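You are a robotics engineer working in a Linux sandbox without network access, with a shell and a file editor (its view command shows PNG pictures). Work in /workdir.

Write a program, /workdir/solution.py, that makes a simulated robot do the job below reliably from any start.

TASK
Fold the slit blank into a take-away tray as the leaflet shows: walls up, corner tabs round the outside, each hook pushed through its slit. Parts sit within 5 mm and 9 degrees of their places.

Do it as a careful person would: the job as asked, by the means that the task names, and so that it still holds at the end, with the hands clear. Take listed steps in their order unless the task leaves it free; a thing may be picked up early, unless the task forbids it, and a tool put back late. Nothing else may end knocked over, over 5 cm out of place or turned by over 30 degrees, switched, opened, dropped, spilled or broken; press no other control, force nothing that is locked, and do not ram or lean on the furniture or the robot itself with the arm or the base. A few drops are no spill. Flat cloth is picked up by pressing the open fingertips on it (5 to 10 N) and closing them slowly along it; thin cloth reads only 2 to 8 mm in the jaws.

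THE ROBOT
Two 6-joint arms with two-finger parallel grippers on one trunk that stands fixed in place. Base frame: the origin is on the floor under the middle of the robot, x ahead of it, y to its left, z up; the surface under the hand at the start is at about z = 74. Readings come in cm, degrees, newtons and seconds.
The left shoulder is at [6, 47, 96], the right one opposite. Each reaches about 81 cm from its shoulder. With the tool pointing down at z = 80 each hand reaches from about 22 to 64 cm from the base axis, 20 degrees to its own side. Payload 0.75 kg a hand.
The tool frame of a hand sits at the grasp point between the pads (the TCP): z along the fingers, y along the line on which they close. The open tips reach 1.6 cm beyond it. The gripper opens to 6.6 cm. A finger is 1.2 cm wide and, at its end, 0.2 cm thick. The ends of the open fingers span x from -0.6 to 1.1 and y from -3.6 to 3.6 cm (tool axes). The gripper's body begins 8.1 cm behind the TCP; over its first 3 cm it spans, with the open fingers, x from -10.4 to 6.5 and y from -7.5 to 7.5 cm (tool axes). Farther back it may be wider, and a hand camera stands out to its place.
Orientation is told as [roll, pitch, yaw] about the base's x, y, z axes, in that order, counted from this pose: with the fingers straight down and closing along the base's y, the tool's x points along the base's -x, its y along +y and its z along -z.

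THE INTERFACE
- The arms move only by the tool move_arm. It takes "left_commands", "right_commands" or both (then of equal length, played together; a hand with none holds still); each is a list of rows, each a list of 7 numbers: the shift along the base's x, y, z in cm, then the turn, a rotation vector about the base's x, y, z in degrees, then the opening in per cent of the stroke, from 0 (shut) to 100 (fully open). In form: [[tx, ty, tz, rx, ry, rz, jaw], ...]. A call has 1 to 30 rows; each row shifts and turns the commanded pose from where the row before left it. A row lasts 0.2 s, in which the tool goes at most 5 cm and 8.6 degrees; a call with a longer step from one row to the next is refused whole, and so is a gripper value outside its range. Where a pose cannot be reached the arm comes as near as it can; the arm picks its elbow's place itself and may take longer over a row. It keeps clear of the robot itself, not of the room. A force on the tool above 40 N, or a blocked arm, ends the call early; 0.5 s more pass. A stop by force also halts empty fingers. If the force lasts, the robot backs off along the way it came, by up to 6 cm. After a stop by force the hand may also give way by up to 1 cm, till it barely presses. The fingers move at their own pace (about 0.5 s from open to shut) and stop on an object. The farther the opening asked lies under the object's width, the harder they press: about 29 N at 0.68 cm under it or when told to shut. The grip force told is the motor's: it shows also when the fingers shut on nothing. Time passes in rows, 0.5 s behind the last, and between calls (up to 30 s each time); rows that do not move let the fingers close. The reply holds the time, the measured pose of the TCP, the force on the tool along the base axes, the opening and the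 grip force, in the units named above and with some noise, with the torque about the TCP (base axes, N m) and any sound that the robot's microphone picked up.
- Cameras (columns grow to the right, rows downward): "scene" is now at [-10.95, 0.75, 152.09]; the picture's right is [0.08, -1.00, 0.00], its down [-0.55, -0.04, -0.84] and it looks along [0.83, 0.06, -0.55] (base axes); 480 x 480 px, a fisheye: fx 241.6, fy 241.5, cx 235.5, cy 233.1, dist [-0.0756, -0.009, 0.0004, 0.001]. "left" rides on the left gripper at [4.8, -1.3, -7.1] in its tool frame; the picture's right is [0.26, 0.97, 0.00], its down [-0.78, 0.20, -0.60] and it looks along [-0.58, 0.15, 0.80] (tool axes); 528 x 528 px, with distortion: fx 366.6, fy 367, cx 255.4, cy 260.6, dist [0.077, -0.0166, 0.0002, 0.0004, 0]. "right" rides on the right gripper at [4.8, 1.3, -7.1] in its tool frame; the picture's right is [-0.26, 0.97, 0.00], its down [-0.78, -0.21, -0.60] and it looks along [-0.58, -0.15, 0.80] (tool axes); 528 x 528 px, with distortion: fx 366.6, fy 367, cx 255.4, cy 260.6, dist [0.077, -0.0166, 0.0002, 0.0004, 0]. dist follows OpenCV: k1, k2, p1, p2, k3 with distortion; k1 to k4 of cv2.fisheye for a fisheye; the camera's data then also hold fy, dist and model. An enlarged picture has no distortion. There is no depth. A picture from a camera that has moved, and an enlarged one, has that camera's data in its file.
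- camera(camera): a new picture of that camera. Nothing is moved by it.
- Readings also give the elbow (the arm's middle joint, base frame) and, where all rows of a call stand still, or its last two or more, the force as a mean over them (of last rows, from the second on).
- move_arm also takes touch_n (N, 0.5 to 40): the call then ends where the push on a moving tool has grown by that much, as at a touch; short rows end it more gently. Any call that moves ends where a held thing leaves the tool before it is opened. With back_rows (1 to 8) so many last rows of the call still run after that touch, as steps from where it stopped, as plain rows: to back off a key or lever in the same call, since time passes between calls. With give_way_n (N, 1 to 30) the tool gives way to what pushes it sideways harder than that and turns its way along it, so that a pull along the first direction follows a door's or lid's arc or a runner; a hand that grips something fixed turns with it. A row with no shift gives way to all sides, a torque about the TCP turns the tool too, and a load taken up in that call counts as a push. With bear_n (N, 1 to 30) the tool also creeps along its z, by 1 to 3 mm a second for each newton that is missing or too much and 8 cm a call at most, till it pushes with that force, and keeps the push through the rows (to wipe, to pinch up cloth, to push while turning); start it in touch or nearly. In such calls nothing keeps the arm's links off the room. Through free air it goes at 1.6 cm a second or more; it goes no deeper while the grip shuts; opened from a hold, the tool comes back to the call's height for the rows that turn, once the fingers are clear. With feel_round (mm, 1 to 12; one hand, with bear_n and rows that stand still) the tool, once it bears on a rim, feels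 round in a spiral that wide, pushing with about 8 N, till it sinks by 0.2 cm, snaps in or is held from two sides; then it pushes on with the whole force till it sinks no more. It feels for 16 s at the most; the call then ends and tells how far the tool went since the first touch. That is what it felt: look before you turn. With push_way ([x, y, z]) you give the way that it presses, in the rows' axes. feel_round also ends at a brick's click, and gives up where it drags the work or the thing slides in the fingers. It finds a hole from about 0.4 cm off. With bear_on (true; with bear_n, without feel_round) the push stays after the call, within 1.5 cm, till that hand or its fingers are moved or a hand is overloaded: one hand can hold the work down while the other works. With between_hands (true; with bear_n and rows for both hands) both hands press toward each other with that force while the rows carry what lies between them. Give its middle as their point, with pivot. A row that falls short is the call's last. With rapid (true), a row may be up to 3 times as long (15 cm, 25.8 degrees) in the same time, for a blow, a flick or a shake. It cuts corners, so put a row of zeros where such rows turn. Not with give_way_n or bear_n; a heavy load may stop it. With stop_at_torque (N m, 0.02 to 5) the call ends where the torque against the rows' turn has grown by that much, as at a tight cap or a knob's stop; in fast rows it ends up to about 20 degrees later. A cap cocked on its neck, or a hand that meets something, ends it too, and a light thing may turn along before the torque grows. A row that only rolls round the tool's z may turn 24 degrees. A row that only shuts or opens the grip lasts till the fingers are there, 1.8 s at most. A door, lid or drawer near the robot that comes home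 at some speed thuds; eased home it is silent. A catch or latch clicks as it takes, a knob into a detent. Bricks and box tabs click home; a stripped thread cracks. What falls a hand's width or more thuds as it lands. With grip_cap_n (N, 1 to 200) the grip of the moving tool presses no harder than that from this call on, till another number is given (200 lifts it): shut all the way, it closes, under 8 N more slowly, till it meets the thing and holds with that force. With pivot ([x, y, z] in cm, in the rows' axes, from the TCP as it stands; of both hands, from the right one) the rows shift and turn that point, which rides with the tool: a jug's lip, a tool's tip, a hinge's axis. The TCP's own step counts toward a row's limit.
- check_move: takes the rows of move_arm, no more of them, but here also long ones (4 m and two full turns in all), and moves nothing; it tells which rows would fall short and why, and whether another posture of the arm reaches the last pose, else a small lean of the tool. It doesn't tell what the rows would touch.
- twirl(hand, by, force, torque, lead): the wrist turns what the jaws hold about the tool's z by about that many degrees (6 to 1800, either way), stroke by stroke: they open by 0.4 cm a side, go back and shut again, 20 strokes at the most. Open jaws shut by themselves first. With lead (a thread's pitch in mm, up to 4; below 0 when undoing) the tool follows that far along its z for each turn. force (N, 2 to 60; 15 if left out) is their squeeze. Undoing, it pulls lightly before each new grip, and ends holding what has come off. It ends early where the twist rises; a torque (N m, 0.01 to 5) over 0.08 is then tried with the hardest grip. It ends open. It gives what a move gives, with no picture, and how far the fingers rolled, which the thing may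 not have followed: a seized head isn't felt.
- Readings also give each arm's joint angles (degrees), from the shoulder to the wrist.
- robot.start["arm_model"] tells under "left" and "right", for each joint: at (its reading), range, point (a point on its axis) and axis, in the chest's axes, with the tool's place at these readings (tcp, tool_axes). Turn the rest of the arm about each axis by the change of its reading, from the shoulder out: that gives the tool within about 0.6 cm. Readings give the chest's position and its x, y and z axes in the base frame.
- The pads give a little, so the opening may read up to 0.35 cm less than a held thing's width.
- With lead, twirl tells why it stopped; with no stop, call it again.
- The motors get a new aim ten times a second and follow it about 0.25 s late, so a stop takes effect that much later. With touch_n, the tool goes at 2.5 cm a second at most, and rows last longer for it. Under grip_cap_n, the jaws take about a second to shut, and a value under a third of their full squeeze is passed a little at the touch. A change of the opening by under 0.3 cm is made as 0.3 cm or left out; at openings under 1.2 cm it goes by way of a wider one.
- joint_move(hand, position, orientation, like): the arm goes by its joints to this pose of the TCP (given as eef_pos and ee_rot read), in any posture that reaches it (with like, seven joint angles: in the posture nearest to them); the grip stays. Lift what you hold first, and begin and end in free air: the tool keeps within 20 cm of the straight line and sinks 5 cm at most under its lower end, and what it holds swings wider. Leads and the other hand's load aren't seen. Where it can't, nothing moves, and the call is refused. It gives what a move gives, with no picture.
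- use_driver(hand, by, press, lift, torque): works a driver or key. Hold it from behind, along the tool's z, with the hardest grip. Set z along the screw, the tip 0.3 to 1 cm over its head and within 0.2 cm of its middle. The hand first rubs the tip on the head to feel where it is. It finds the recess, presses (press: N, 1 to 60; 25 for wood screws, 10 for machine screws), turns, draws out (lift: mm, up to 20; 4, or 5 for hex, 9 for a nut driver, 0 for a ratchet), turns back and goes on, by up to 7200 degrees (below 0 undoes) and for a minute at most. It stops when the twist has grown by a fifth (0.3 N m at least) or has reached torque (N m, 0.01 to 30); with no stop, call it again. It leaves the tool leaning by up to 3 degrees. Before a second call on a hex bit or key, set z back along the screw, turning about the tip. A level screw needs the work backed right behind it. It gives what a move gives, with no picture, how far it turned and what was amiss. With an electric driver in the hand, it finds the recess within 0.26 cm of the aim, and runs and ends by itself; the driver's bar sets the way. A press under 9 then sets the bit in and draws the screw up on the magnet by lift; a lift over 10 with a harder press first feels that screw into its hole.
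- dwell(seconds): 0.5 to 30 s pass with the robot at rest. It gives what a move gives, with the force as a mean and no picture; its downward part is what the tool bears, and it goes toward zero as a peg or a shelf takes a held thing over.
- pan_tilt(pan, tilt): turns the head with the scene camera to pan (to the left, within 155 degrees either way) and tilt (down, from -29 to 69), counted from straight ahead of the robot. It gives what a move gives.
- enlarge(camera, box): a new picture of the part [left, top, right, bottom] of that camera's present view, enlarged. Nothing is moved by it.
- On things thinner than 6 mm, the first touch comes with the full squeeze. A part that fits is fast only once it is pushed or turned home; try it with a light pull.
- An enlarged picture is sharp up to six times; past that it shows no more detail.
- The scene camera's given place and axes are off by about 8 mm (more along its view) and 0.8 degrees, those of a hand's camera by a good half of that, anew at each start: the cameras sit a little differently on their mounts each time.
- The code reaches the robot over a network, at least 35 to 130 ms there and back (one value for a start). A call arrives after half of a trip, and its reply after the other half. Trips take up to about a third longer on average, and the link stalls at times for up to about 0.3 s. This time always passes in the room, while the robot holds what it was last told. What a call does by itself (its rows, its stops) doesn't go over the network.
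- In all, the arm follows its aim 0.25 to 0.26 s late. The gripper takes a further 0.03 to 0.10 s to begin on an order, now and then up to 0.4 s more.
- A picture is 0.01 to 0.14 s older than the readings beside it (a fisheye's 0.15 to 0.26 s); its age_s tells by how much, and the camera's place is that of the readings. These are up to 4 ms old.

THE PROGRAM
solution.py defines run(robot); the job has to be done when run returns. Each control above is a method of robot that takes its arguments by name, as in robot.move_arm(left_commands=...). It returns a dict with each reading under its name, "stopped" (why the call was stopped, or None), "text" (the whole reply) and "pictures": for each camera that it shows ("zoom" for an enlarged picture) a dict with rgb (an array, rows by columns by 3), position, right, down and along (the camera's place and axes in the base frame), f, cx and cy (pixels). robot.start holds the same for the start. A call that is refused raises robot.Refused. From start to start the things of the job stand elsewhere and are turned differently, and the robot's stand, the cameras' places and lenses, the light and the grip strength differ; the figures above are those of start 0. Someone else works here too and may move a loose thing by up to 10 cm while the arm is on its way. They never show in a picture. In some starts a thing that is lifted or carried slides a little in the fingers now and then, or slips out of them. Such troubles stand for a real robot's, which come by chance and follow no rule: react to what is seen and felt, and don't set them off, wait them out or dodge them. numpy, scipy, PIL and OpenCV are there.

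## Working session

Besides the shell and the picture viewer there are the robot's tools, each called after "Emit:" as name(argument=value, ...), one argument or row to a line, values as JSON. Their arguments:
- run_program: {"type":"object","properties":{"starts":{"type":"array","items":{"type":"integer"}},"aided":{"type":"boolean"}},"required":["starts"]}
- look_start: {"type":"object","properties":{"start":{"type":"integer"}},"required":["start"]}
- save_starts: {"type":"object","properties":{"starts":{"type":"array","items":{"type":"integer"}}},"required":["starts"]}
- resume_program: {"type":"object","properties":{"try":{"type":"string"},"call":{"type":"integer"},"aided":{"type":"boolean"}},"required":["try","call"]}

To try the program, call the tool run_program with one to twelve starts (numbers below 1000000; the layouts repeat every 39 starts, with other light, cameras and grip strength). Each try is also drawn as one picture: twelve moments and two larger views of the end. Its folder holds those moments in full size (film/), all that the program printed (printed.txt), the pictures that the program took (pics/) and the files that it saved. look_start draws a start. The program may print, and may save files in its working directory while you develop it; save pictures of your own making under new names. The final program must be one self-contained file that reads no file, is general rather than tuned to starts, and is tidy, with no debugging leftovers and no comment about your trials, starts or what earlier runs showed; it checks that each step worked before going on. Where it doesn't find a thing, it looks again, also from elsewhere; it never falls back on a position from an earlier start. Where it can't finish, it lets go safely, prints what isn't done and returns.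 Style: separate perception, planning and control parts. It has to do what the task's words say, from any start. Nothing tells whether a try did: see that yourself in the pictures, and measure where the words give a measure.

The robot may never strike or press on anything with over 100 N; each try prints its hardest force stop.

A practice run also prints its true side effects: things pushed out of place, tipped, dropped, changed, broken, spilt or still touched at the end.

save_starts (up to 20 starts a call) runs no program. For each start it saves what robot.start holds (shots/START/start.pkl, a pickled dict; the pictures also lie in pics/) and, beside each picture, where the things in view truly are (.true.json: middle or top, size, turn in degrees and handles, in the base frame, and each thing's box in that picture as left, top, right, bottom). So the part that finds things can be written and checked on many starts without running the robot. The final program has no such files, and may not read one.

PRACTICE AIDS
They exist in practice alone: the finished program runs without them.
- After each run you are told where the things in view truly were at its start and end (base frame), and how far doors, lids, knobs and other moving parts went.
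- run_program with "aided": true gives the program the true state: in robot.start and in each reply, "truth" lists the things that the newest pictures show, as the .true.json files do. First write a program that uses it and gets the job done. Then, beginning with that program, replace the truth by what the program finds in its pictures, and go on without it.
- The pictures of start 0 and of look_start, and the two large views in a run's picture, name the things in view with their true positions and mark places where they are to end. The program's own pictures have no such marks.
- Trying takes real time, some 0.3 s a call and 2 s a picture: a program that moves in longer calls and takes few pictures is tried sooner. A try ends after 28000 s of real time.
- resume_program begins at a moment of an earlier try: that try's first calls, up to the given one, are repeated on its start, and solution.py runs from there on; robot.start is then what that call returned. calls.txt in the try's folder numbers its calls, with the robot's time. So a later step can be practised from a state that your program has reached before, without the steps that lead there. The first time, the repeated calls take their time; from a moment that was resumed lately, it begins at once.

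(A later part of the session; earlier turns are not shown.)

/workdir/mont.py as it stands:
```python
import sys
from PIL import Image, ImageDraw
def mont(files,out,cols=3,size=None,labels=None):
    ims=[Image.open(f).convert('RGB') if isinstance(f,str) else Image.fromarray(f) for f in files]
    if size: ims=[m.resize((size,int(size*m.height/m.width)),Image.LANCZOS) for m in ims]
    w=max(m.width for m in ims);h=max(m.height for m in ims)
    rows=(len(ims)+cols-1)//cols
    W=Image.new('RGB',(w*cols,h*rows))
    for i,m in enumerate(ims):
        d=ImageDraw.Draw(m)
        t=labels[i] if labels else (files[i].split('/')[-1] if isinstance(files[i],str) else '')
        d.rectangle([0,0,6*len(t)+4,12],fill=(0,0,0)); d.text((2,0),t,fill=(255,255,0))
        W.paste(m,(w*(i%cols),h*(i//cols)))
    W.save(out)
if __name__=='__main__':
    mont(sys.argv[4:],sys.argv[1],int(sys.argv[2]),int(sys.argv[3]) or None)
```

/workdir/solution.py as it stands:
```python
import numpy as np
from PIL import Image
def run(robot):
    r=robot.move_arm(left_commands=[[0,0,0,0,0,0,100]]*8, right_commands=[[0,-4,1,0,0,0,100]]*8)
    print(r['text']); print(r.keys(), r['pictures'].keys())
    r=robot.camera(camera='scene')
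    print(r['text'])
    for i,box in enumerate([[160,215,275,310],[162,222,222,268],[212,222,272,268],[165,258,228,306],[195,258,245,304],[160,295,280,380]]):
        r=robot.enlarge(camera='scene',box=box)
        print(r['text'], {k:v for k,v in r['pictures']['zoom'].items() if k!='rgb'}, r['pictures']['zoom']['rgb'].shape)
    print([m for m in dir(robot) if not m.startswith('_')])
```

View /workdir/m0.png

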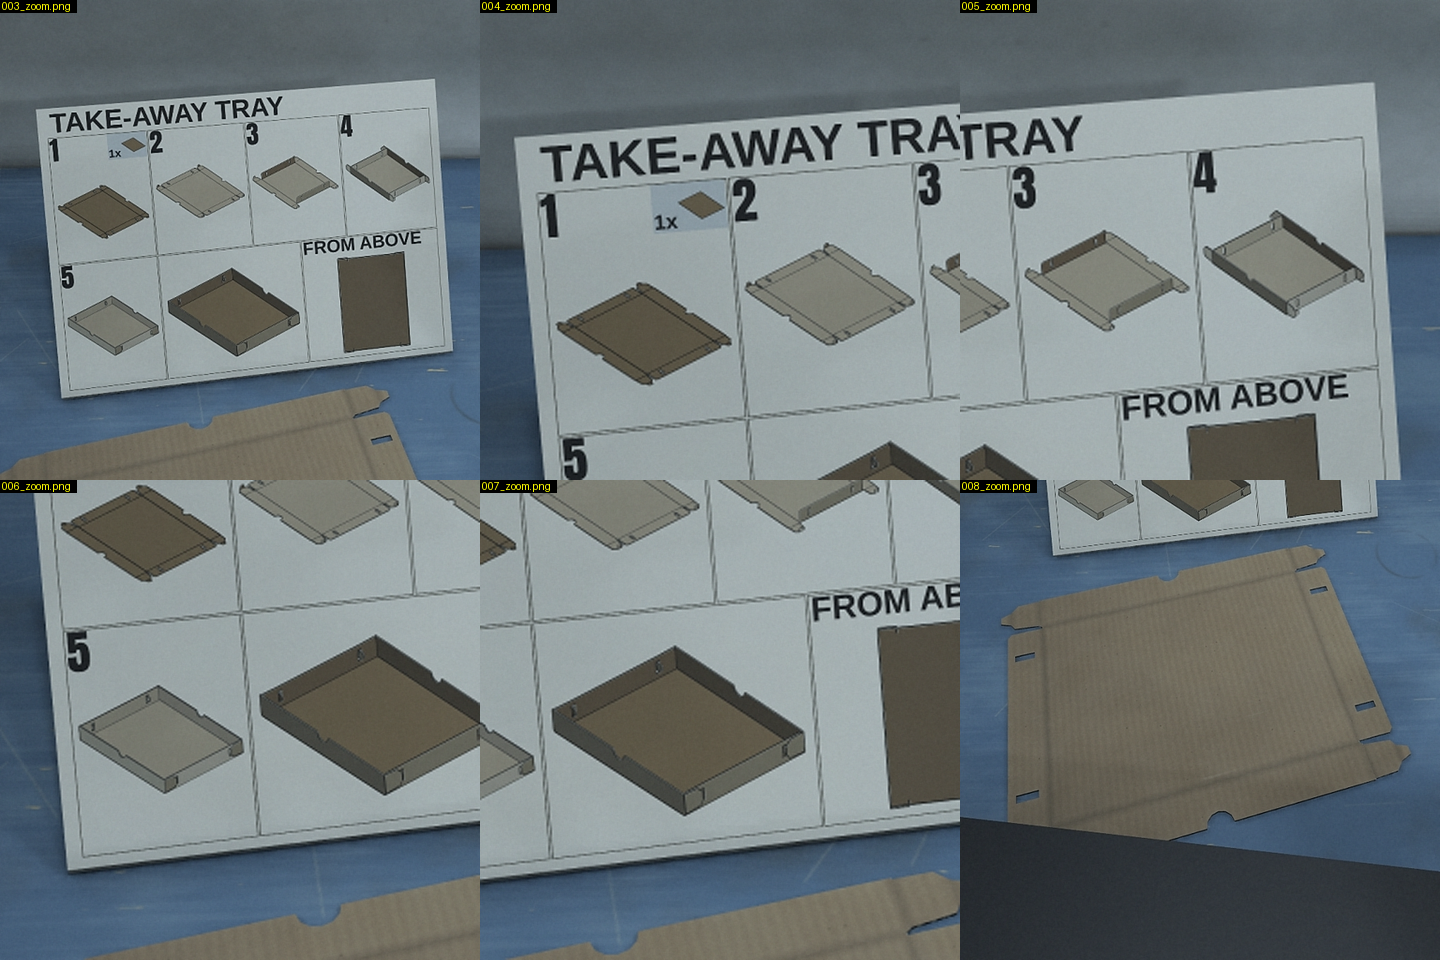

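View /workdir/runs/004_start0/film.png

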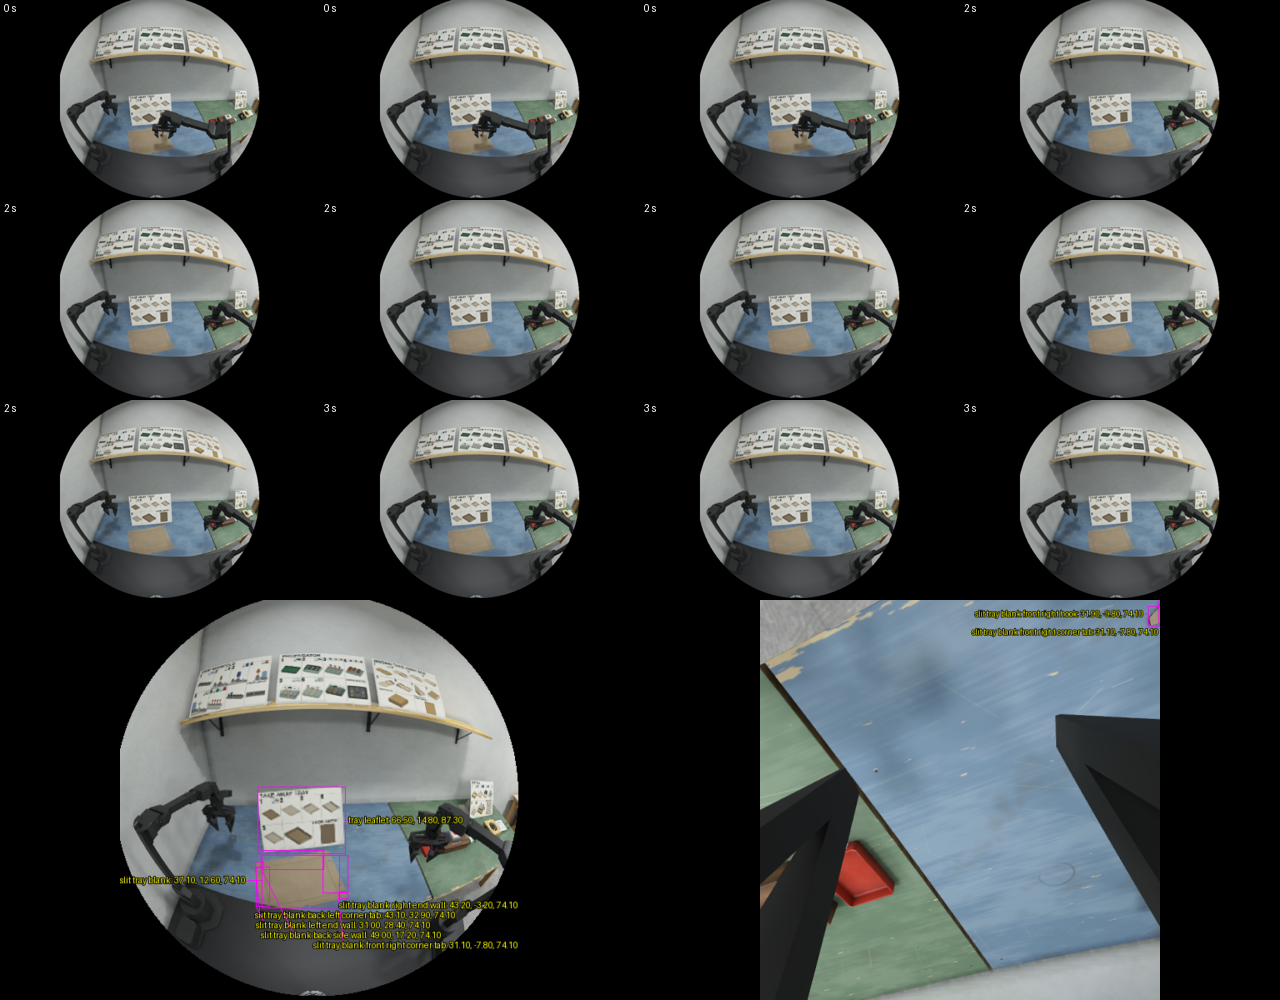

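```bash
cd /workdir; cat > lib0.py <<'E'
import numpy as np, cv2, pickle
from scipy.spatial.transform import Rotation as Rot
R0=np.diag([-1.,1,-1])
def rpy2R(r): return Rot.from_euler('xyz',r,degrees=True).as_matrix()@R0
def R2rpy(R): return Rot.from_matrix(R@R0).as_euler('xyz',degrees=True)
class Bot:
    def __init__(s,robot):
        s.r=robot; s.last=robot.start
        s.cmd={h:(np.array(s.last[h+'_eef_pos'],float),rpy2R(s.last[h+'_ee_rot'])) for h in('left','right')}
        s.jaw={h:min(100,s.last[h+'_opening']/6.59*100) for h in('left','right')}
    def pose(s,h): return np.array(s.last[h+'_eef_pos'],float),rpy2R(s.last[h+'_ee_rot'])
    def go(s,h,p,R=None,jaw=None,v=4.,w=8.,**kw):
        p0,Rc=s.cmd[h]; p=np.array(p,float)
        if R is None: R=Rc
        if np.ndim(R)==1: R=rpy2R(R)
        if jaw is not None: s.jaw[h]=jaw
        rv=Rot.from_matrix(R@Rc.T).as_rotvec(degrees=True)
        n=int(max(1,np.ceil(np.linalg.norm(p-p0)/v),np.ceil(np.linalg.norm(rv)/w)))
        row=[*map(float,(p-p0)/n),*map(float,rv/n),float(s.jaw[h])]
        while n>0:
            s.last=s.r.move_arm(**{h+'_commands':[row]*min(n,30)},**kw); n-=30
        s.cmd[h]=(p,R)
        q,Q=s.pose(h)
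        print(h,'cmd',p.round(2),R2rpy(R).round(1),'err',(q-p).round(2),Rot.from_matrix(Q@R.T).as_rotvec(degrees=True).round(1),'F',s.last[h+'_wrist_force'],'op',s.last[h+'_opening'],s.last['stopped'])
        return s.last
E
cat lib0.py > solution.py; cat >> solution.py <<'E'
def run(robot):
    b=Bot(robot)
    b.go('right',[42,12,96],[0,-25,10])
    print(b.last['text'])
    robot.camera(camera='right')
    for box in [[100,100,430,430]]:
        robot.enlarge(camera='right',box=box)
    b.go('right',[42,-2,86],[0,20,21])
    robot.camera(camera='right')
    b.go('right',[31,-7,81],[0,20,21])
    robot.camera(camera='right')
    b.go('right',[31,-7,81],[0,0,21],jaw=0)
    robot.camera(camera='right')
    b.go('right',[31,-7,90],[0,0,21],jaw=0)
    robot.camera(camera='scene')
    robot.enlarge(camera='scene',box=[220,260,300,340])
E
```

```text
(no output)
```

Emit:
run_program(
  starts=[0],
)

```text
start 0: the program ran to its end; ended at 7 s after 12 calls; force stops 0; side effects: none; picture: runs/005_start0/film.png
truly, at the start (base frame, cm): slit tray blank middle [37.1, 12.6, 74.1], turned -69.0 degrees; slit tray blank front right corner tab middle [31.1, -7.8, 74.1], turned to 0.0 degrees (shut 90.0, open 0.0); slit tray blank front side wall middle [25.2, 8.0, 74.1], turned to 0.0 degrees (shut 90.0, open 0.0); slit tray blank front right hook middle [31.9, -9.8, 74.1], turned to 0.0 degrees (shut 90.0, open 0.0); slit tray blank right end wall middle [43.2, -3.2, 74.1], turned to 0.0 degrees (shut 90.0, open 0.0); slit tray blank back left hook middle [42.3, 35.0, 74.1], turned to 0.0 degrees (shut 90.0, open 0.0); slit tray blank back left corner tab middle [43.1, 32.9, 74.1], turned to 0.0 degrees (shut 90.0, open 0.0); slit tray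 blank left end wall middle [31.0, 28.4, 74.1], turned to 0.0 degrees (shut 90.0, open 0.0); slit tray blank back side wall middle [49.0, 17.2, 74.1], turned to 0.0 degrees (shut 90.0, open 0.0); slit tray blank back right corner tab middle [55.2, 1.5, 74.1], turned to 0.0 degrees (shut 90.0, open 0.0); slit tray blank back right hook middle [56.0, -0.5, 74.1], turned to 0.0 degrees (shut 90.0, open 0.0); tray leaflet middle [66.5, 14.8, 87.3], turned -75.0 degrees
truly, at the end (base frame, cm): slit tray blank middle [37.1, 12.6, 74.1], turned -69.0 degrees; slit tray blank front right corner tab middle [31.1, -7.8, 74.1], turned to 0.0 degrees (shut 90.0, open 0.0); slit tray blank back left hook middle [42.3, 35.0, 74.1], turned to 0.0 degrees (shut 90.0, open 0.0); slit tray blank front side wall middle [25.2, 8.0, 74.1], turned to 0.0 degrees (shut 90.0, open 0.0); slit tray blank back left corner tab middle [43.1, 32.9, 74.1], turned to 0.0 degrees (shut 90.0, open 0.0); slit tray blank right end wall middle [43.2, -3.2, 74.1], turned to 0.0 degrees (shut 90.0, open 0.0); slit tray blank left end wall middle [31.0, 28.4, 74.1], turned to 0.0 degrees (shut 90.0, open 0.0); slit tray blank back side wall middle [49.0, 17.2, 74.1], turned to 0.0 degrees (shut 90.0, open 0.0); slit tray blank back right hook middle [56.0, -0.5, 74.1], turned to 0.0 degrees (shut 90.0, open 0.0); slit tray blank back right corner tab middle [55.2, 1.5, 74.1], turned to 0.0 degrees (shut 90.0, open 0.0); tray leaflet middle [66.5, 14.8, 87.3], turned -75.0 degrees
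truly, parts that move: slit tray blank front right corner tab turns from 90 (shut) to 0 (open) degrees: 0 at the start, 0 to 0 on the way, 0 at the end; slit tray blank front side wall turns from 90 (shut) to 0 (open) degrees: 0 at the start, 0 to 0 on the way, 0 at the end; slit tray blank front right hook turns from 90 (shut) to 0 (open) degrees: 0 at the start, 0 to 0 on the way, 0 at the end; slit tray blank right end wall turns from 90 (shut) to 0 (open) degrees: 0 at the start, 0 to 0 on the way, 0 at the end; slit tray blank back left hook turns from 90 (shut) to 0 (open) degrees: 0 at the start, 0 to 0 on the way, 0 at the end; slit tray blank back left corner tab turns from 90 (shut) to 0 (open) degrees: 0 at the start, 0 to 0 on the way, 0 at the end; slit tray blank left end wall turns from 90 (shut) to 0 (open) degrees: 0 at the start, 0 to 0 on the way, 0 at the end; slit tray blank back side wall turns from 90 (shut) to 0 (open) degrees: 0 at the start, 0 to 0 on the way, 0 at the end
right cmd [42. 12. 96.] [ -0. -25.  10.] err [-7.26 -6.74 -0.97] [-1.6 14.2 -5.2] F [-3.2, -4.8, 0.2] op 6.59 None
time: 1.3
left_eef_pos: [40.88, 43.92, 98.6]
left_ee_rot: [0.1, 0.8, 0.0]
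left_wrist_force: [1.3, -0.5, 1.4]
left_torque: [-0.05, 0.17, 0.01]
left_opening: 6.59
left_gripper_force: 0.1
left_joint angles: [5.1, 0.5, 0.0, 103.7, 0.0, 76.7, 5.0]
left_elbow: [12.19, 46.48, 125.9]
right_eef_pos: [34.74, 5.26, 95.03]
right_ee_rot: [0.2, -10.7, 4.7]
right_wrist_force: [-3.2, -4.8, 0.2]
right_torque: [0.26, -0.01, 0.04]
right_opening: 6.59
right_gripper_force: 0.1
right_joint angles: [64.2, 59.7, 0.0, 13.6, -9.2, 101.0, 57.3]
right_elbow: [18.61, -21.0, 106.01]
right hand out of reach, approached as far as the arm can: row 3 (row 3: the arm is stretched; short by 2.8 cm and 4.0 degrees)
right joints allow a turn about the tool's z of: [110.0, -230.0]
chest position: [-0.01, 0.01, 95.99]
chest axes: [[1.0, 0.0, 0.0], [0.0, 1.0, 0.0], [0.0, 0.0, 1.0]]
head pan, tilt: [4.4, 33.2]
right cmd [42. -2. 86.] [-0. 20. 21.] err [-7.13 -6.58 -0.24] [-7.1 11.6 -5. ] F [1.6, 1.0, 2.2] op 6.59 None
right cmd [31. -7. 81.] [-0. 20. 21.] err [-7.49 -6.92 -1.03] [-8.6 12.6 -5. ] F [7.9, 9.8, -6.0] op 6.59 None
right cmd [31. -7. 81.] [ 0.  0. 21.] err [-7.52 -6.8  -0.87] [-6.9 13.6 -5.2] F [5.2, 9.7, -4.0] op 0.0 None
right cmd [31. -7. 90.] [ 0.  0. 21.] err [-7.63 -7.01 -1.2 ] [-7.  13.4 -5.1] F [-0.7, -0.3, -5.2] op 0.0 None
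```

```bash
cd /workdir; ls runs/005_start0/pics/*.png; python3 mont.py m0.png 3 0 $(ls runs/005_start0/pics/*.png | grep -v 000_)
```

```text
runs/005_start0/pics/000_left.png
runs/005_start0/pics/000_right.png
runs/005_start0/pics/000_scene.png
runs/005_start0/pics/002_right.png
runs/005_start0/pics/003_zoom.png
runs/005_start0/pics/005_right.png
runs/005_start0/pics/007_right.png
runs/005_start0/pics/010_right.png
runs/005_start0/pics/012_scene.png
runs/005_start0/pics/013_zoom.png
```

View /workdir/m0.png

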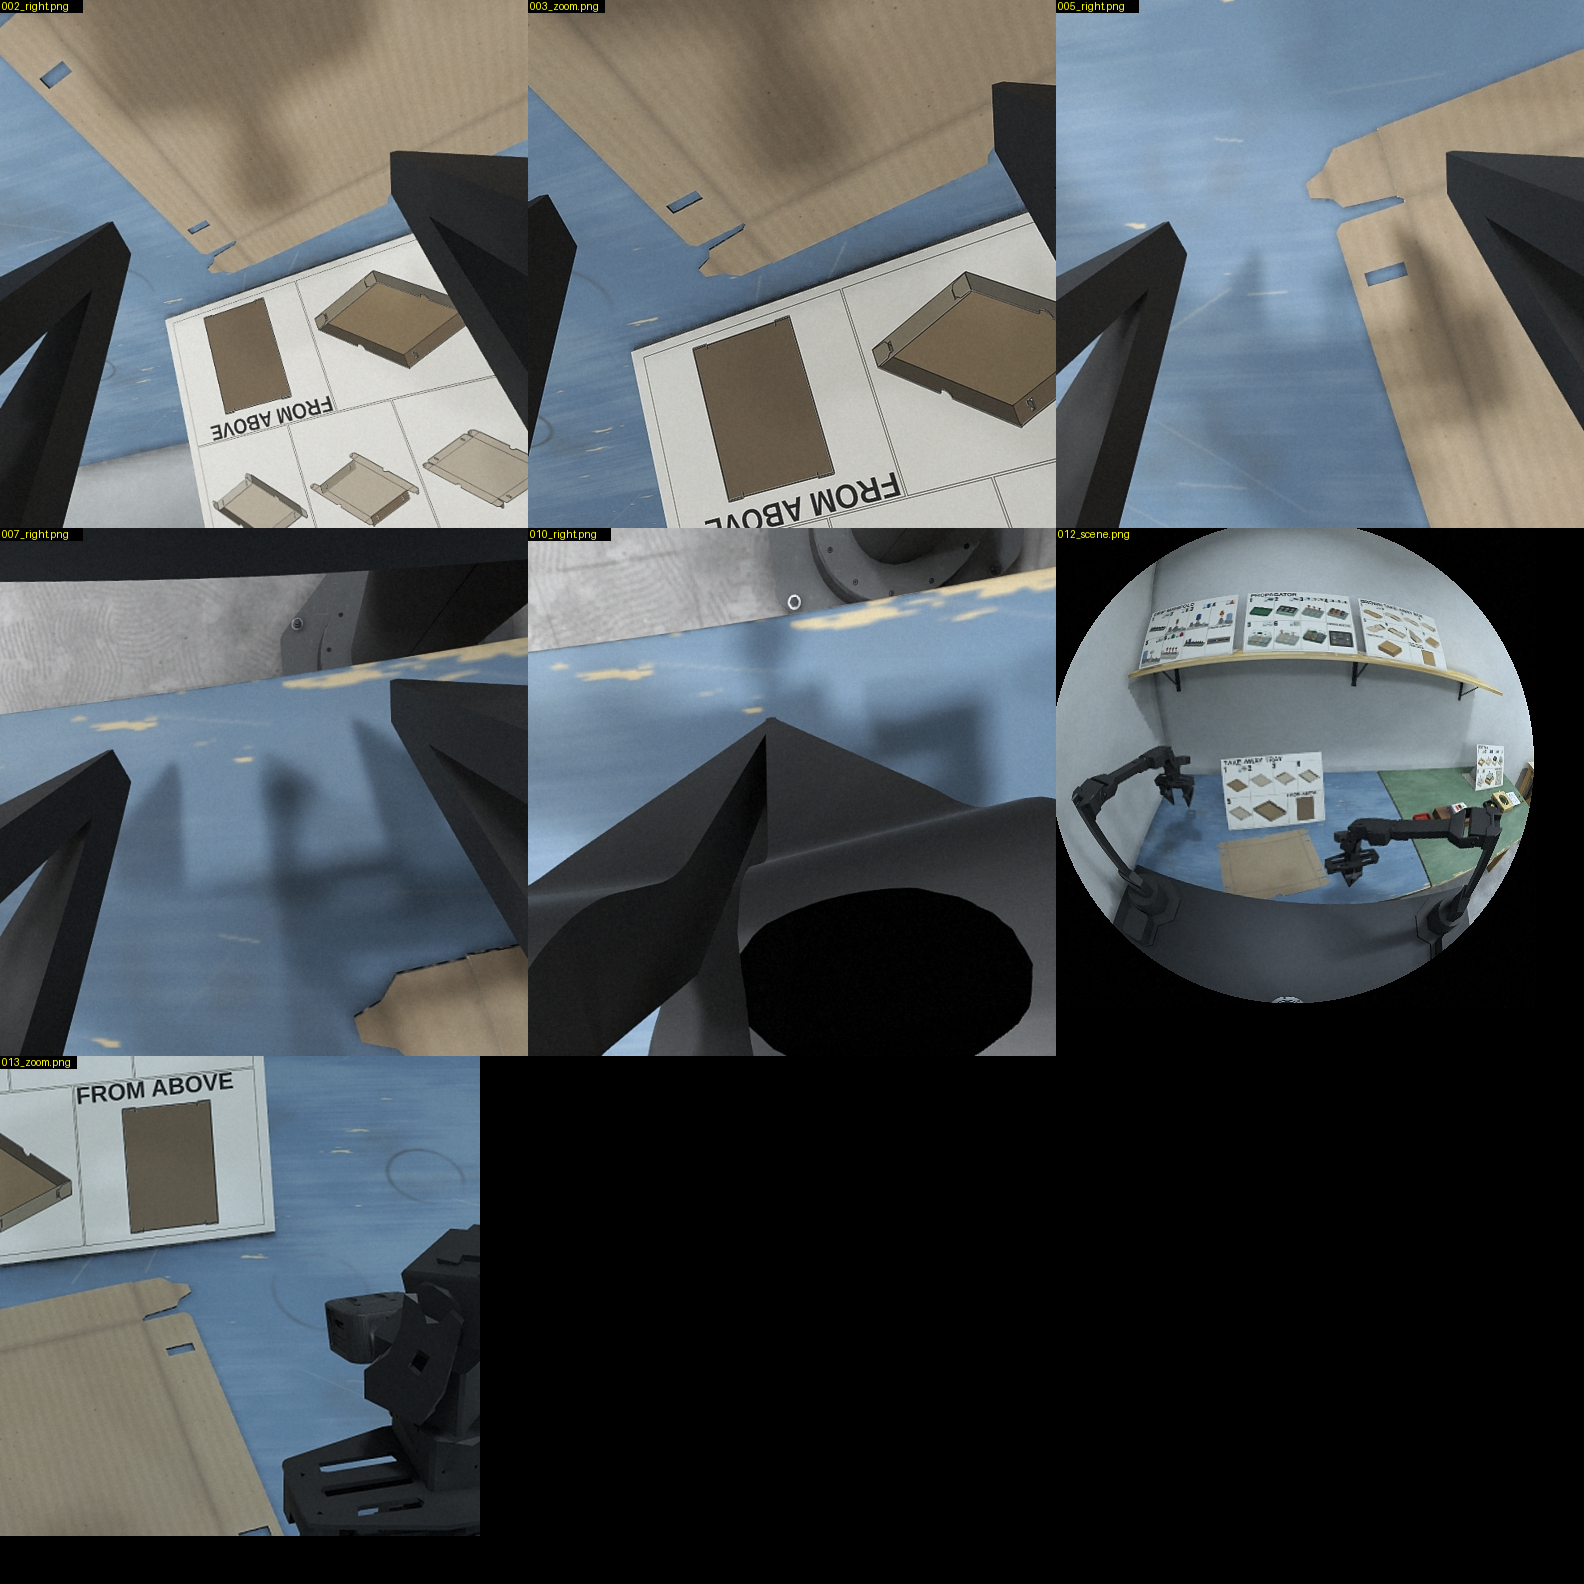

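```bash
cd /workdir; cat > geo.py <<'E'
import json,numpy as np,collections
from scipy.optimize import least_squares
data=[]
for s in range(39):
    T={}
    for c in ['scene','left','right']:
        for t in json.load(open(f'shots/{s}/pics/000_{c}.true.json'))['things']:
            if t['name'].startswith('slit'): T[t['name'][16:]]=t
    data.append(T)
acc=collections.defaultdict(list)
for s,T in enumerate(data):
    b=T['']; c=np.array(b['centre'][:2]); a=np.radians(b['yaw'])
    # refine yaw with symmetric pairs
    R=np.array([[np.cos(a),np.sin(a)],[-np.sin(a),np.cos(a)]])
    for k,t in T.items():
        if not k: continue
        kind=' '.join(k.split()[-2:]) if 'hook' not in k else 'hook'
        acc[kind+' pivot'].append(np.abs(R@(np.array(t['pivot'][:2])-c)))
        acc[kind+' centre'].append(np.abs(R@(np.array(t['centre'][:2])-c)))
        acc[kind+' d'].append(np.abs(R@(np.array(t['centre'][:2])-t['pivot'][:2])))
        if 'handles' in t: acc[kind+' handle'].append(np.abs(R@(np.array(t['handles'][0][:2])-c)))
    print(s,sorted((k,t['now']) for k,t in T.items() if k and t['now']!=0), len(T), b['foot_top_z'])
for k,v in acc.items(): print(k,np.mean(v,0).round(3),np.std(v,0).round(3),len(v))
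E
python3 geo.py | tail -25; cat runs/005_start0/pics/005_right.json
```

```text
27 [] 11 [74.0, 74.2]
28 [] 11 [74.0, 74.2]
29 [] 10 [74.0, 74.2]
30 [] 11 [74.0, 74.2]
31 [] 10 [74.0, 74.2]
32 [] 10 [74.0, 74.2]
33 [] 10 [74.0, 74.2]
34 [] 11 [74.0, 74.2]
35 [] 11 [74.0, 74.2]
36 [] 8 [74.0, 74.2]
37 [] 11 [74.0, 74.2]
38 [] 12 [74.0, 74.2]
corner tab pivot [15.313 12.9  ] [0.077 0.092] 116
corner tab centre [16.827 12.921] [0.074 0.099] 116
corner tab d [1.514 0.039] [0.036 0.028] 116
side wall pivot [ 0.057 10.902] [0.042 0.038] 71
side wall centre [ 0.067 12.779] [0.041 0.045] 71
side wall d [0.035 1.877] [0.023 0.044] 71
hook pivot [18.511 12.899] [0.082 0.114] 99
hook centre [19.016 12.9  ] [0.077 0.118] 99
hook d [0.505 0.032] [0.03  0.025] 99
end wall pivot [15.048  0.071] [0.044 0.05 ] 78
end wall centre [16.951  0.088] [0.04  0.053] 78
end wall d [1.903 0.034] [0.031 0.025] 78
end wall handle [18.052  0.087] [0.044 0.056] 78
{"position": [34.26, -7.08, 94.1], "right": [-0.0668, 0.9791, -0.192], "down": [0.9932, 0.0836, 0.0813], "along": [0.0956, -0.1852, -0.978], "f": 366.6, "cx": 255.4, "cy": 260.6, "fy": 367.0, "dist": [0.077, -0.0166, 0.0002, 0.0004, 0], "model": "radial", "age_s": 0.108}
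```

```bash
cd /workdir; cat >> lib0.py <<'E'
def project(pic,P):
    P=np.atleast_2d(P)-np.array(pic['position'])
    X=P@np.array([pic['right'],pic['down'],pic['along']]).T
    x=X[:,:2]/X[:,2:]
    m=pic.get('model'); d=pic.get('dist')
    r=np.linalg.norm(x,axis=1)+1e-12
    if m=='fisheye':
        t=np.arctan(r); x=x*(t*(1+d[0]*t**2+d[1]*t**4+d[2]*t**6+d[3]*t**8)/r)[:,None]
    elif m=='radial':
        r2=r*r;k=1+d[0]*r2+d[1]*r2**2+d[4]*r2**3; a,b=x.T
        x=np.c_[a*k+2*d[2]*a*b+d[3]*(r2+2*a*a),b*k+d[2]*(r2+2*b*b)+2*d[3]*a*b]
    return x*[pic['f'],pic.get('fy',pic['f'])]+[pic['cx'],pic['cy']]
def zoom_at(robot,cam,pic,P,half):
    u,v=project(pic,P)[0]; n=pic['rgb'].shape[0]
    u=np.clip(u,half,n-half);v=np.clip(v,half,n-half)
    return robot.enlarge(camera=cam,box=[int(u-half),int(v-half),int(u+half),int(v+half)])
E
cat lib0.py > solution.py; cat >> solution.py <<'E'
def run(robot):
    b=Bot(robot)
    b.go('right',[30,-30,100],[0,0,0])
    robot.pan_tilt(pan=5,tilt=48)
    b.go('left',[34,20,108],[0,0,0])
    d=np.array([0.1,-1,0]);d/=np.linalg.norm(d)
    P=np.array([32,5,108.])
    view=P-[-11,0.75,152];view/=np.linalg.norm(view)
    d-=view*(d@view);d/=np.linalg.norm(d)
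    for ang in [0,90,180]:
        x=Rot.from_rotvec(d*np.radians(ang)).apply(-view)
        R=np.c_[x,np.cross(d,x),d]
        for jaw in [100,30,0]:
            b.go('left',P,R,jaw=jaw)
            b.go('left',P,R,jaw=jaw)
            pic=robot.camera(camera='scene')['pictures']['scene'] if jaw==100 else pic
            q,Q=b.pose('left')
            if jaw==100: zoom_at(robot,'scene',pic,q-Q[:,2]*8,62)
            zoom_at(robot,'scene',pic,q-Q[:,2]*2,28)
            print(q,R2rpy(Q))
E
```

```text
(no output)
```

Emit:
run_program(
  starts=[1],
)

```text
start 1: the program ran to its end; ended at 28 s after 36 calls; force stops 0; side effects: none; picture: runs/006_start1/film.png
truly, at the start (base frame, cm): slit tray blank middle [29.6, -2.6, 74.1], turned -107.0 degrees; slit tray blank left end wall middle [34.6, 13.6, 74.1], turned to 0.0 degrees (shut 90.0, open 0.0); slit tray blank back right corner tab middle [37.1, -22.4, 74.1], turned to 0.0 degrees (shut 90.0, open 0.0); slit tray blank back right hook middle [36.4, -24.5, 74.1], turned to 0.0 degrees (shut 90.0, open 0.0); slit tray blank front left corner tab middle [22.2, 17.3, 74.1], turned to 0.0 degrees (shut 90.0, open 0.0); slit tray blank front side wall middle [17.4, 1.2, 74.1], turned to 0.0 degrees (shut 90.0, open 0.0); slit tray blank front left hook middle [22.9, 19.4, 74.1], turned to 0.0 degrees (shut 90.0, open 0.0); slit tray blank right end wall middle [24.7, -18.8, 74.1], turned to 0.0 degrees (shut 90.0, open 0.0); tray leaflet middle [61.1, -18.7, 87.3], turned -88.0 degrees; slit tray blank back left corner tab middle [46.9, 9.7, 74.1], turned to 0.0 degrees (shut 90.0, open 0.0); slit tray blank back side wall middle [41.9, -6.3, 74.1], turned to 0.0 degrees (shut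 90.0, open 0.0); slit tray blank back left hook middle [47.5, 11.8, 74.1], turned to 0.0 degrees (shut 90.0, open 0.0)
truly, at the end (base frame, cm): slit tray blank middle [29.6, -2.6, 74.1], turned -107.0 degrees; slit tray blank back right hook middle [36.4, -24.5, 74.1], turned to 0.0 degrees (shut 90.0, open 0.0); slit tray blank back right corner tab middle [37.1, -22.4, 74.1], turned to 0.0 degrees (shut 90.0, open 0.0); slit tray blank right end wall middle [24.7, -18.8, 74.1], turned to 0.0 degrees (shut 90.0, open 0.0); slit tray blank left end wall middle [34.6, 13.6, 74.1], turned to 0.0 degrees (shut 90.0, open 0.0); slit tray blank back side wall middle [41.9, -6.3, 74.1], turned to 0.0 degrees (shut 90.0, open 0.0); tray leaflet middle [61.1, -18.7, 87.3], turned -88.0 degrees; slit tray blank back left corner tab middle [46.9, 9.7, 74.1], turned to 0.0 degrees (shut 90.0, open 0.0); slit tray blank front left corner tab middle [22.2, 17.3, 74.1], turned to 0.0 degrees (shut 90.0, open 0.0); slit tray blank front side wall middle [17.4, 1.2, 74.1], turned to 0.0 degrees (shut 90.0, open 0.0); slit tray blank back left hook middle [47.5, 11.8, 74.1], turned to 0.0 degrees (shut 90.0, open 0.0); slit tray blank front left hook middle [22.9, 19.4, 74.1], turned to 0.0 degrees (shut 90.0, open 0.0)
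truly, parts that move: slit tray blank left end wall turns from 90 (shut) to 0 (open) degrees: 0 at the start, 0 to 0 on the way, 0 at the end; slit tray blank back right corner tab turns from 90 (shut) to 0 (open) degrees: 0 at the start, 0 to 0 on the way, 0 at the end; slit tray blank back right hook turns from 90 (shut) to 0 (open) degrees: 0 at the start, 0 to 0 on the way, 0 at the end; slit tray blank front left corner tab turns from 90 (shut) to 0 (open) degrees: 0 at the start, 0 to 0 on the way, 0 at the end; slit tray blank front side wall turns from 90 (shut) to 0 (open) degrees: 0 at the start, 0 to 0 on the way, 0 at the end; slit tray blank front left hook turns from 90 (shut) to 0 (open) degrees: 0 at the start, 0 to 0 on the way, 0 at the end; slit tray blank right end wall turns from 90 (shut) to 0 (open) degrees: 0 at the start, 0 to 0 on the way, 0 at the end; slit tray blank back left corner tab turns from 90 (shut) to 0 (open) degrees: 0 at the start, 0 to 0 on the way, 0 at the end
5. 108.] [-90.   45.5   5.6] err [0.05 0.1  0.33] [0.5 0.  0.8] F [0.5, 0.9, 4.4] op 6.59 None
left cmd [ 32.   5. 108.] [-90.   45.5   5.6] err [0.16 0.08 0.35] [0.3 0.3 1.1] F [0.1, -0.2, 4.1] op 6.59 None
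[ 32.16   5.08 108.35] [-89.6  45.8   7.1]
left cmd [ 32.   5. 108.] [-90.   45.5   5.6] err [0.15 0.08 0.35] [0.3 0.2 1.1] F [1.8, -0.2, 2.3] op 2.0 None
left cmd [ 32.   5. 108.] [-90.   45.5   5.6] err [0.15 0.08 0.35] [0.3 0.2 1.1] F [1.1, -0.2, 2.2] op 2.0 None
[ 32.15   5.08 108.35] [-89.6  45.7   7.1]
left cmd [ 32.   5. 108.] [-90.   45.5   5.6] err [0.15 0.08 0.35] [0.3 0.2 1.1] F [2.6, -0.8, 2.3] op 0.0 None
left cmd [ 32.   5. 108.] [-90.   45.5   5.6] err [0.15 0.08 0.35] [0.3 0.2 1.1] F [1.6, -1.2, 2.5] op 0.0 None
[ 32.15   5.08 108.35] [-89.6  45.7   7.1]
left cmd [ 32.   5. 108.] [-90.  -44.5   5.7] err [-0.06  0.15  0.06] [-0.3  1.  -0.5] F [-2.6, 4.4, 0.7] op 6.59 None
left cmd [ 32.   5. 108.] [-90.  -44.5   5.7] err [-0.05  0.15  0.07] [-0.3  1.  -0.4] F [-3.3, 2.8, 0.8] op 6.59 None
[ 31.95   5.15 108.07] [-90.3 -43.5   5.5]
left cmd [ 32.   5. 108.] [-90.  -44.5   5.7] err [-0.05  0.15  0.07] [-0.2  0.6 -0.4] F [-4.3, 2.8, 1.4] op 2.02 None
left cmd [ 32.   5. 108.] [-90.  -44.5   5.7] err [-0.05  0.15  0.07] [-0.2  0.6 -0.4] F [-4.5, 3.7, 1.1] op 2.02 None
[ 31.95   5.15 108.07] [-90.3 -43.9   5.5]
left cmd [ 32.   5. 108.] [-90.  -44.5   5.7] err [-0.05  0.15  0.07] [-0.2  0.6 -0.4] F [-3.0, 3.2, 0.8] op 0.0 None
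left cmd [ 32.   5. 108.] [-90.  -44.5   5.7] err [-0.05  0.15  0.07] [-0.2  0.6 -0.4] F [-3.8, 3.5, 0.7] op 0.0 None
[ 31.95   5.15 108.07] [-90.3 -43.9   5.5]
left cmd [ 32.   5. 108.] [  90.   -45.5 -174.4] err [-0.05  0.07 -0.25] [ 1.4  3.3 -1.3] F [-4.0, 3.2, -2.3] op 6.59 None
left cmd [ 32.   5. 108.] [  90.   -45.5 -174.4] err [-0.06  0.06 -0.23] [ 1.5  3.1 -1.4] F [-3.4, 3.5, -2.3] op 6.59 None
[ 31.94   5.06 107.77] [  87.4  -48.4 -173.8]
left cmd [ 32.   5. 108.] [  90.   -45.5 -174.4] err [ 0.09  0.07 -0.11] [ 1.4  3.  -1.1] F [-1.1, 2.9, -0.1] op 1.97 None
left cmd [ 32.   5. 108.] [  90.   -45.5 -174.4] err [ 0.09  0.07 -0.11] [ 1.4  3.  -1.1] F [-0.5, 1.7, -1.7] op 1.97 None
[ 32.09   5.07 107.89] [  87.6  -48.4 -173.7]
left cmd [ 32.   5. 108.] [  90.   -45.5 -174.4] err [ 0.09  0.07 -0.11] [ 1.4  3.  -1.1] F [-1.7, 1.7, -1.6] op 0.0 None
left cmd [ 32.   5. 108.] [  90.   -45.5 -174.4] err [ 0.09  0.07 -0.11] [ 1.4  3.  -1.1] F [-1.8, 3.1, -1.6] op 0.0 None
[ 32.09   5.07 107.89] [  87.6  -48.4 -173.7]
```

```bash
cd /workdir; python3 mont.py m0.png 4 0 $(ls runs/006_start1/pics/*zoom.png)
```

```text
(no output)
```

View /workdir/m0.png

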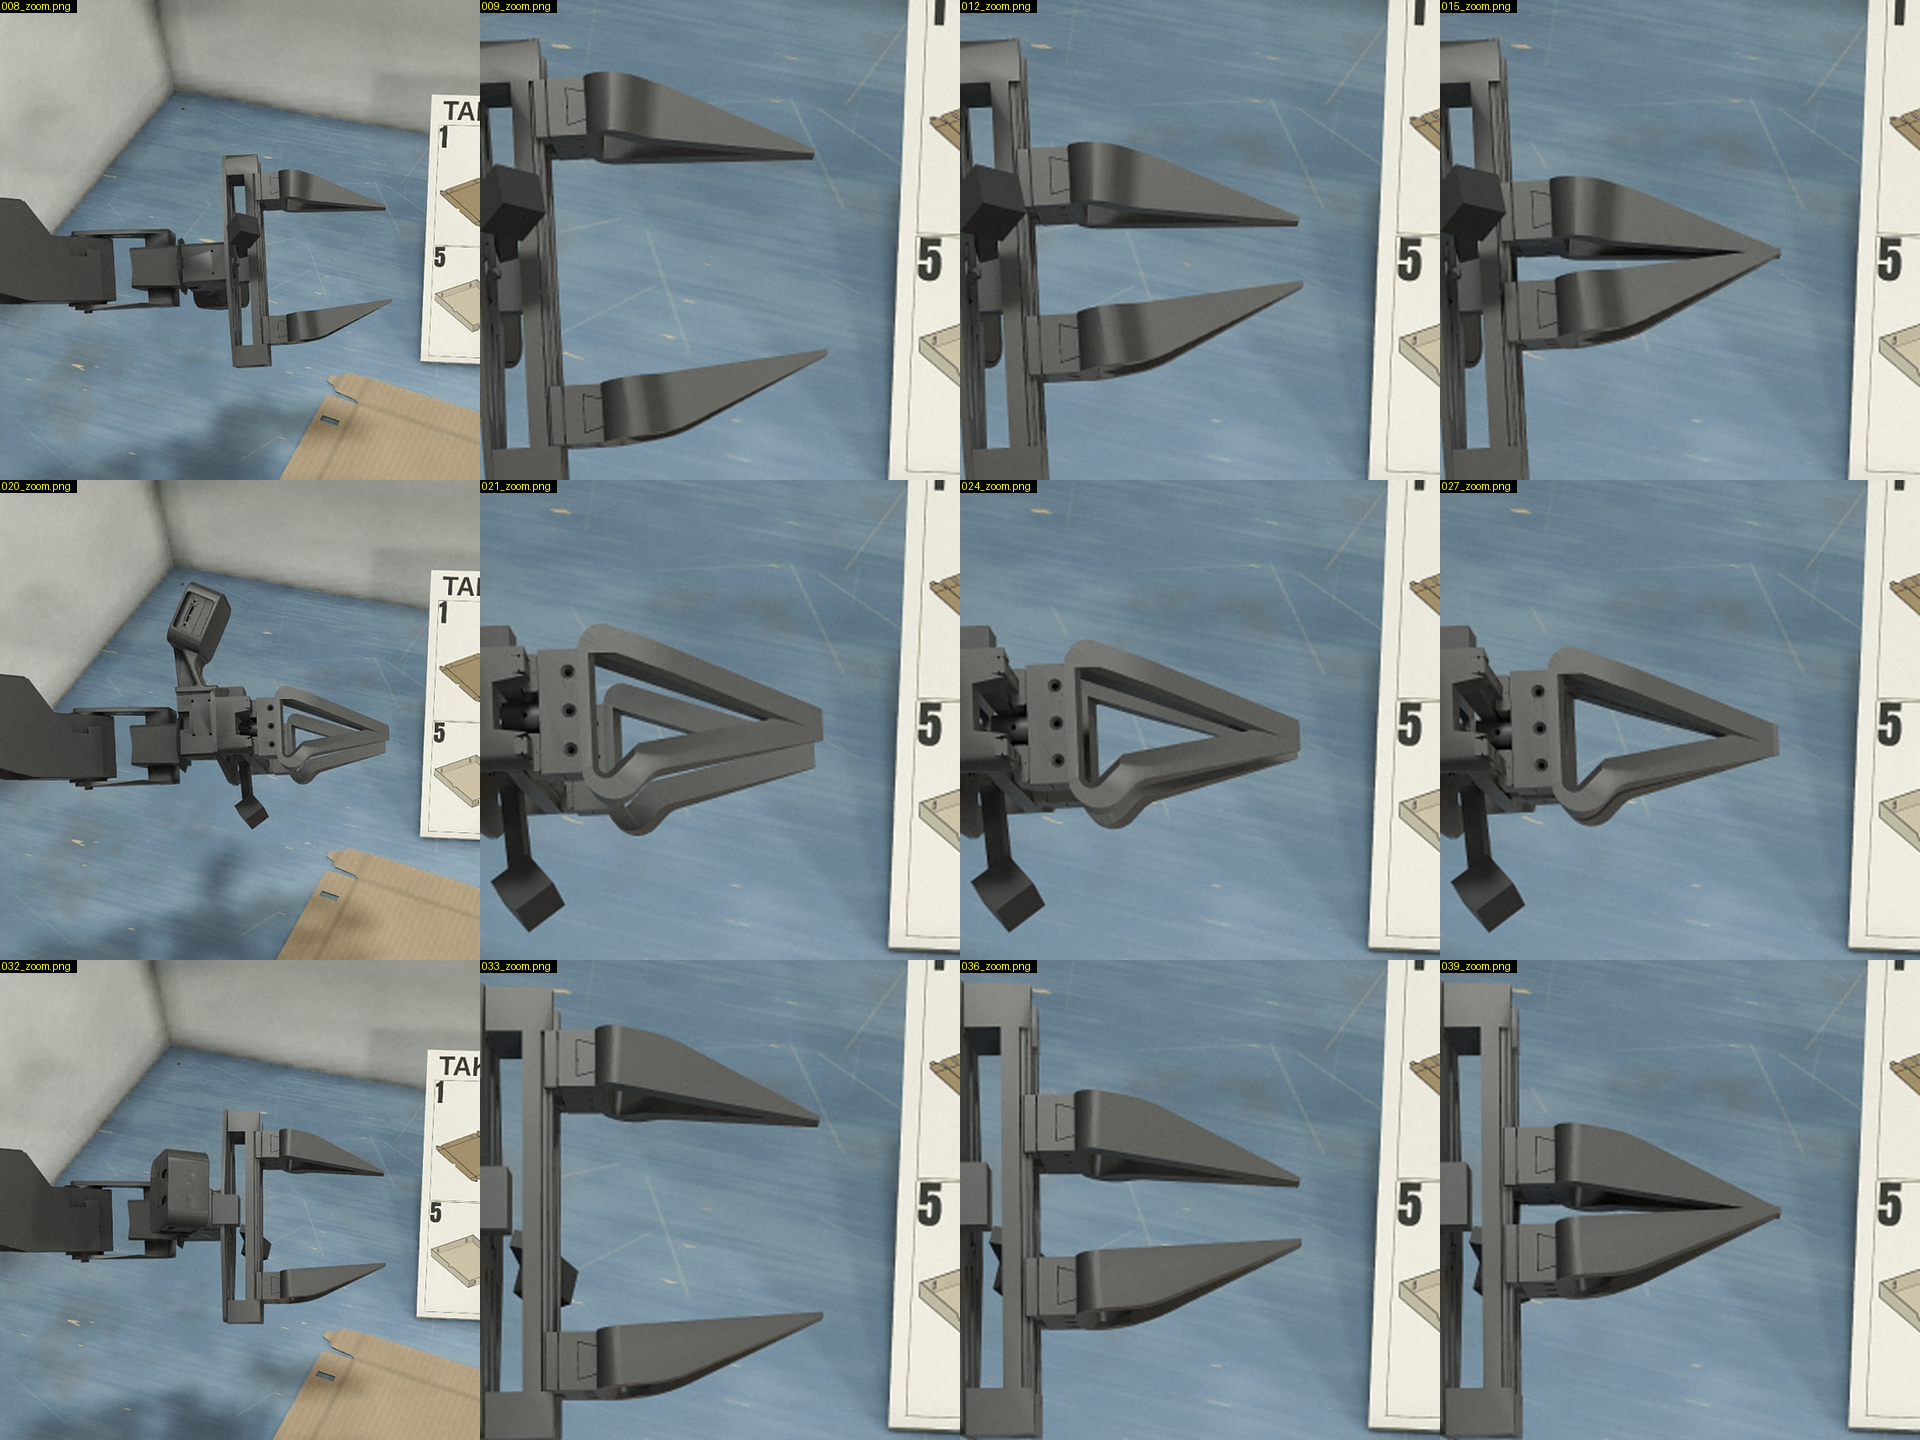

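```bash
cd /workdir; cat >> lib0.py <<'E'
CAM={'left':(np.array([4.8,-1.3,-7.1]),np.array([[0.26,0.97,0],[-0.78,0.2,-0.6],[-0.58,0.15,0.8]])),
     'right':(np.array([4.8,1.3,-7.1]),np.array([[-0.26,0.97,0],[-0.78,-0.21,-0.6],[-0.58,-0.15,0.8]]))}
def look_pose(h,target,dist,direction,yaw):
    """tool pose whose camera looks at target along direction"""
    c,A=CAM[h]; a=A[2]/np.linalg.norm(A[2])
    R=rpy2R([0,0,yaw]); d=np.array(direction,float);d/=np.linalg.norm(d)
    R=Rot.align_vectors([d],[R@a])[0].as_matrix()@R
    return np.array(target)-d*dist-R@c,R
E
cat lib0.py > solution.py; cat >> solution.py <<'E'
def run(robot):
    b=Bot(robot)
    c=np.array([38.3,-2.1,74.1])
    b.go('left',[30,30,100],[0,0,0])
    for h,s in(('right',-1),('left',1)):
        for t in([-12,s*17,0],[11,s*17,0],[-12,s*2,0]):
            P=c+t
            p,R=look_pose(h,P+[3,0,0],17,[0,0,-1],0)
            print(robot.check_move(**{h+'_commands':[[*(p-b.cmd[h][0]),*Rot.from_matrix(R@b.cmd[h][1].T).as_rotvec(degrees=True),100]]})['text'])
            p,R=look_pose(h,P+[3,0,0],17,[0,0,-1],-s*90)
            b.go(h,p,R)
            pic=robot.camera(camera=h)['pictures'][h]
            zoom_at(robot,h,pic,P,110)
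        b.go(h,[30,s*30,100],[0,0,0])
    robot.pan_tilt(pan=-10,tilt=40)
    pic=robot.camera(camera='scene')['pictures']['scene']
    p,R=look_pose('right',[62,-13,90],22,[1,0.1,-0.4],0)
    b.go('right',p,R)
    pic=robot.camera(camera='right')['pictures']['right']
    for x in (100,200,300,400):
        robot.enlarge(camera='right',box=[x-60,280,x+60,400])
E
```

```text
(no output)
```

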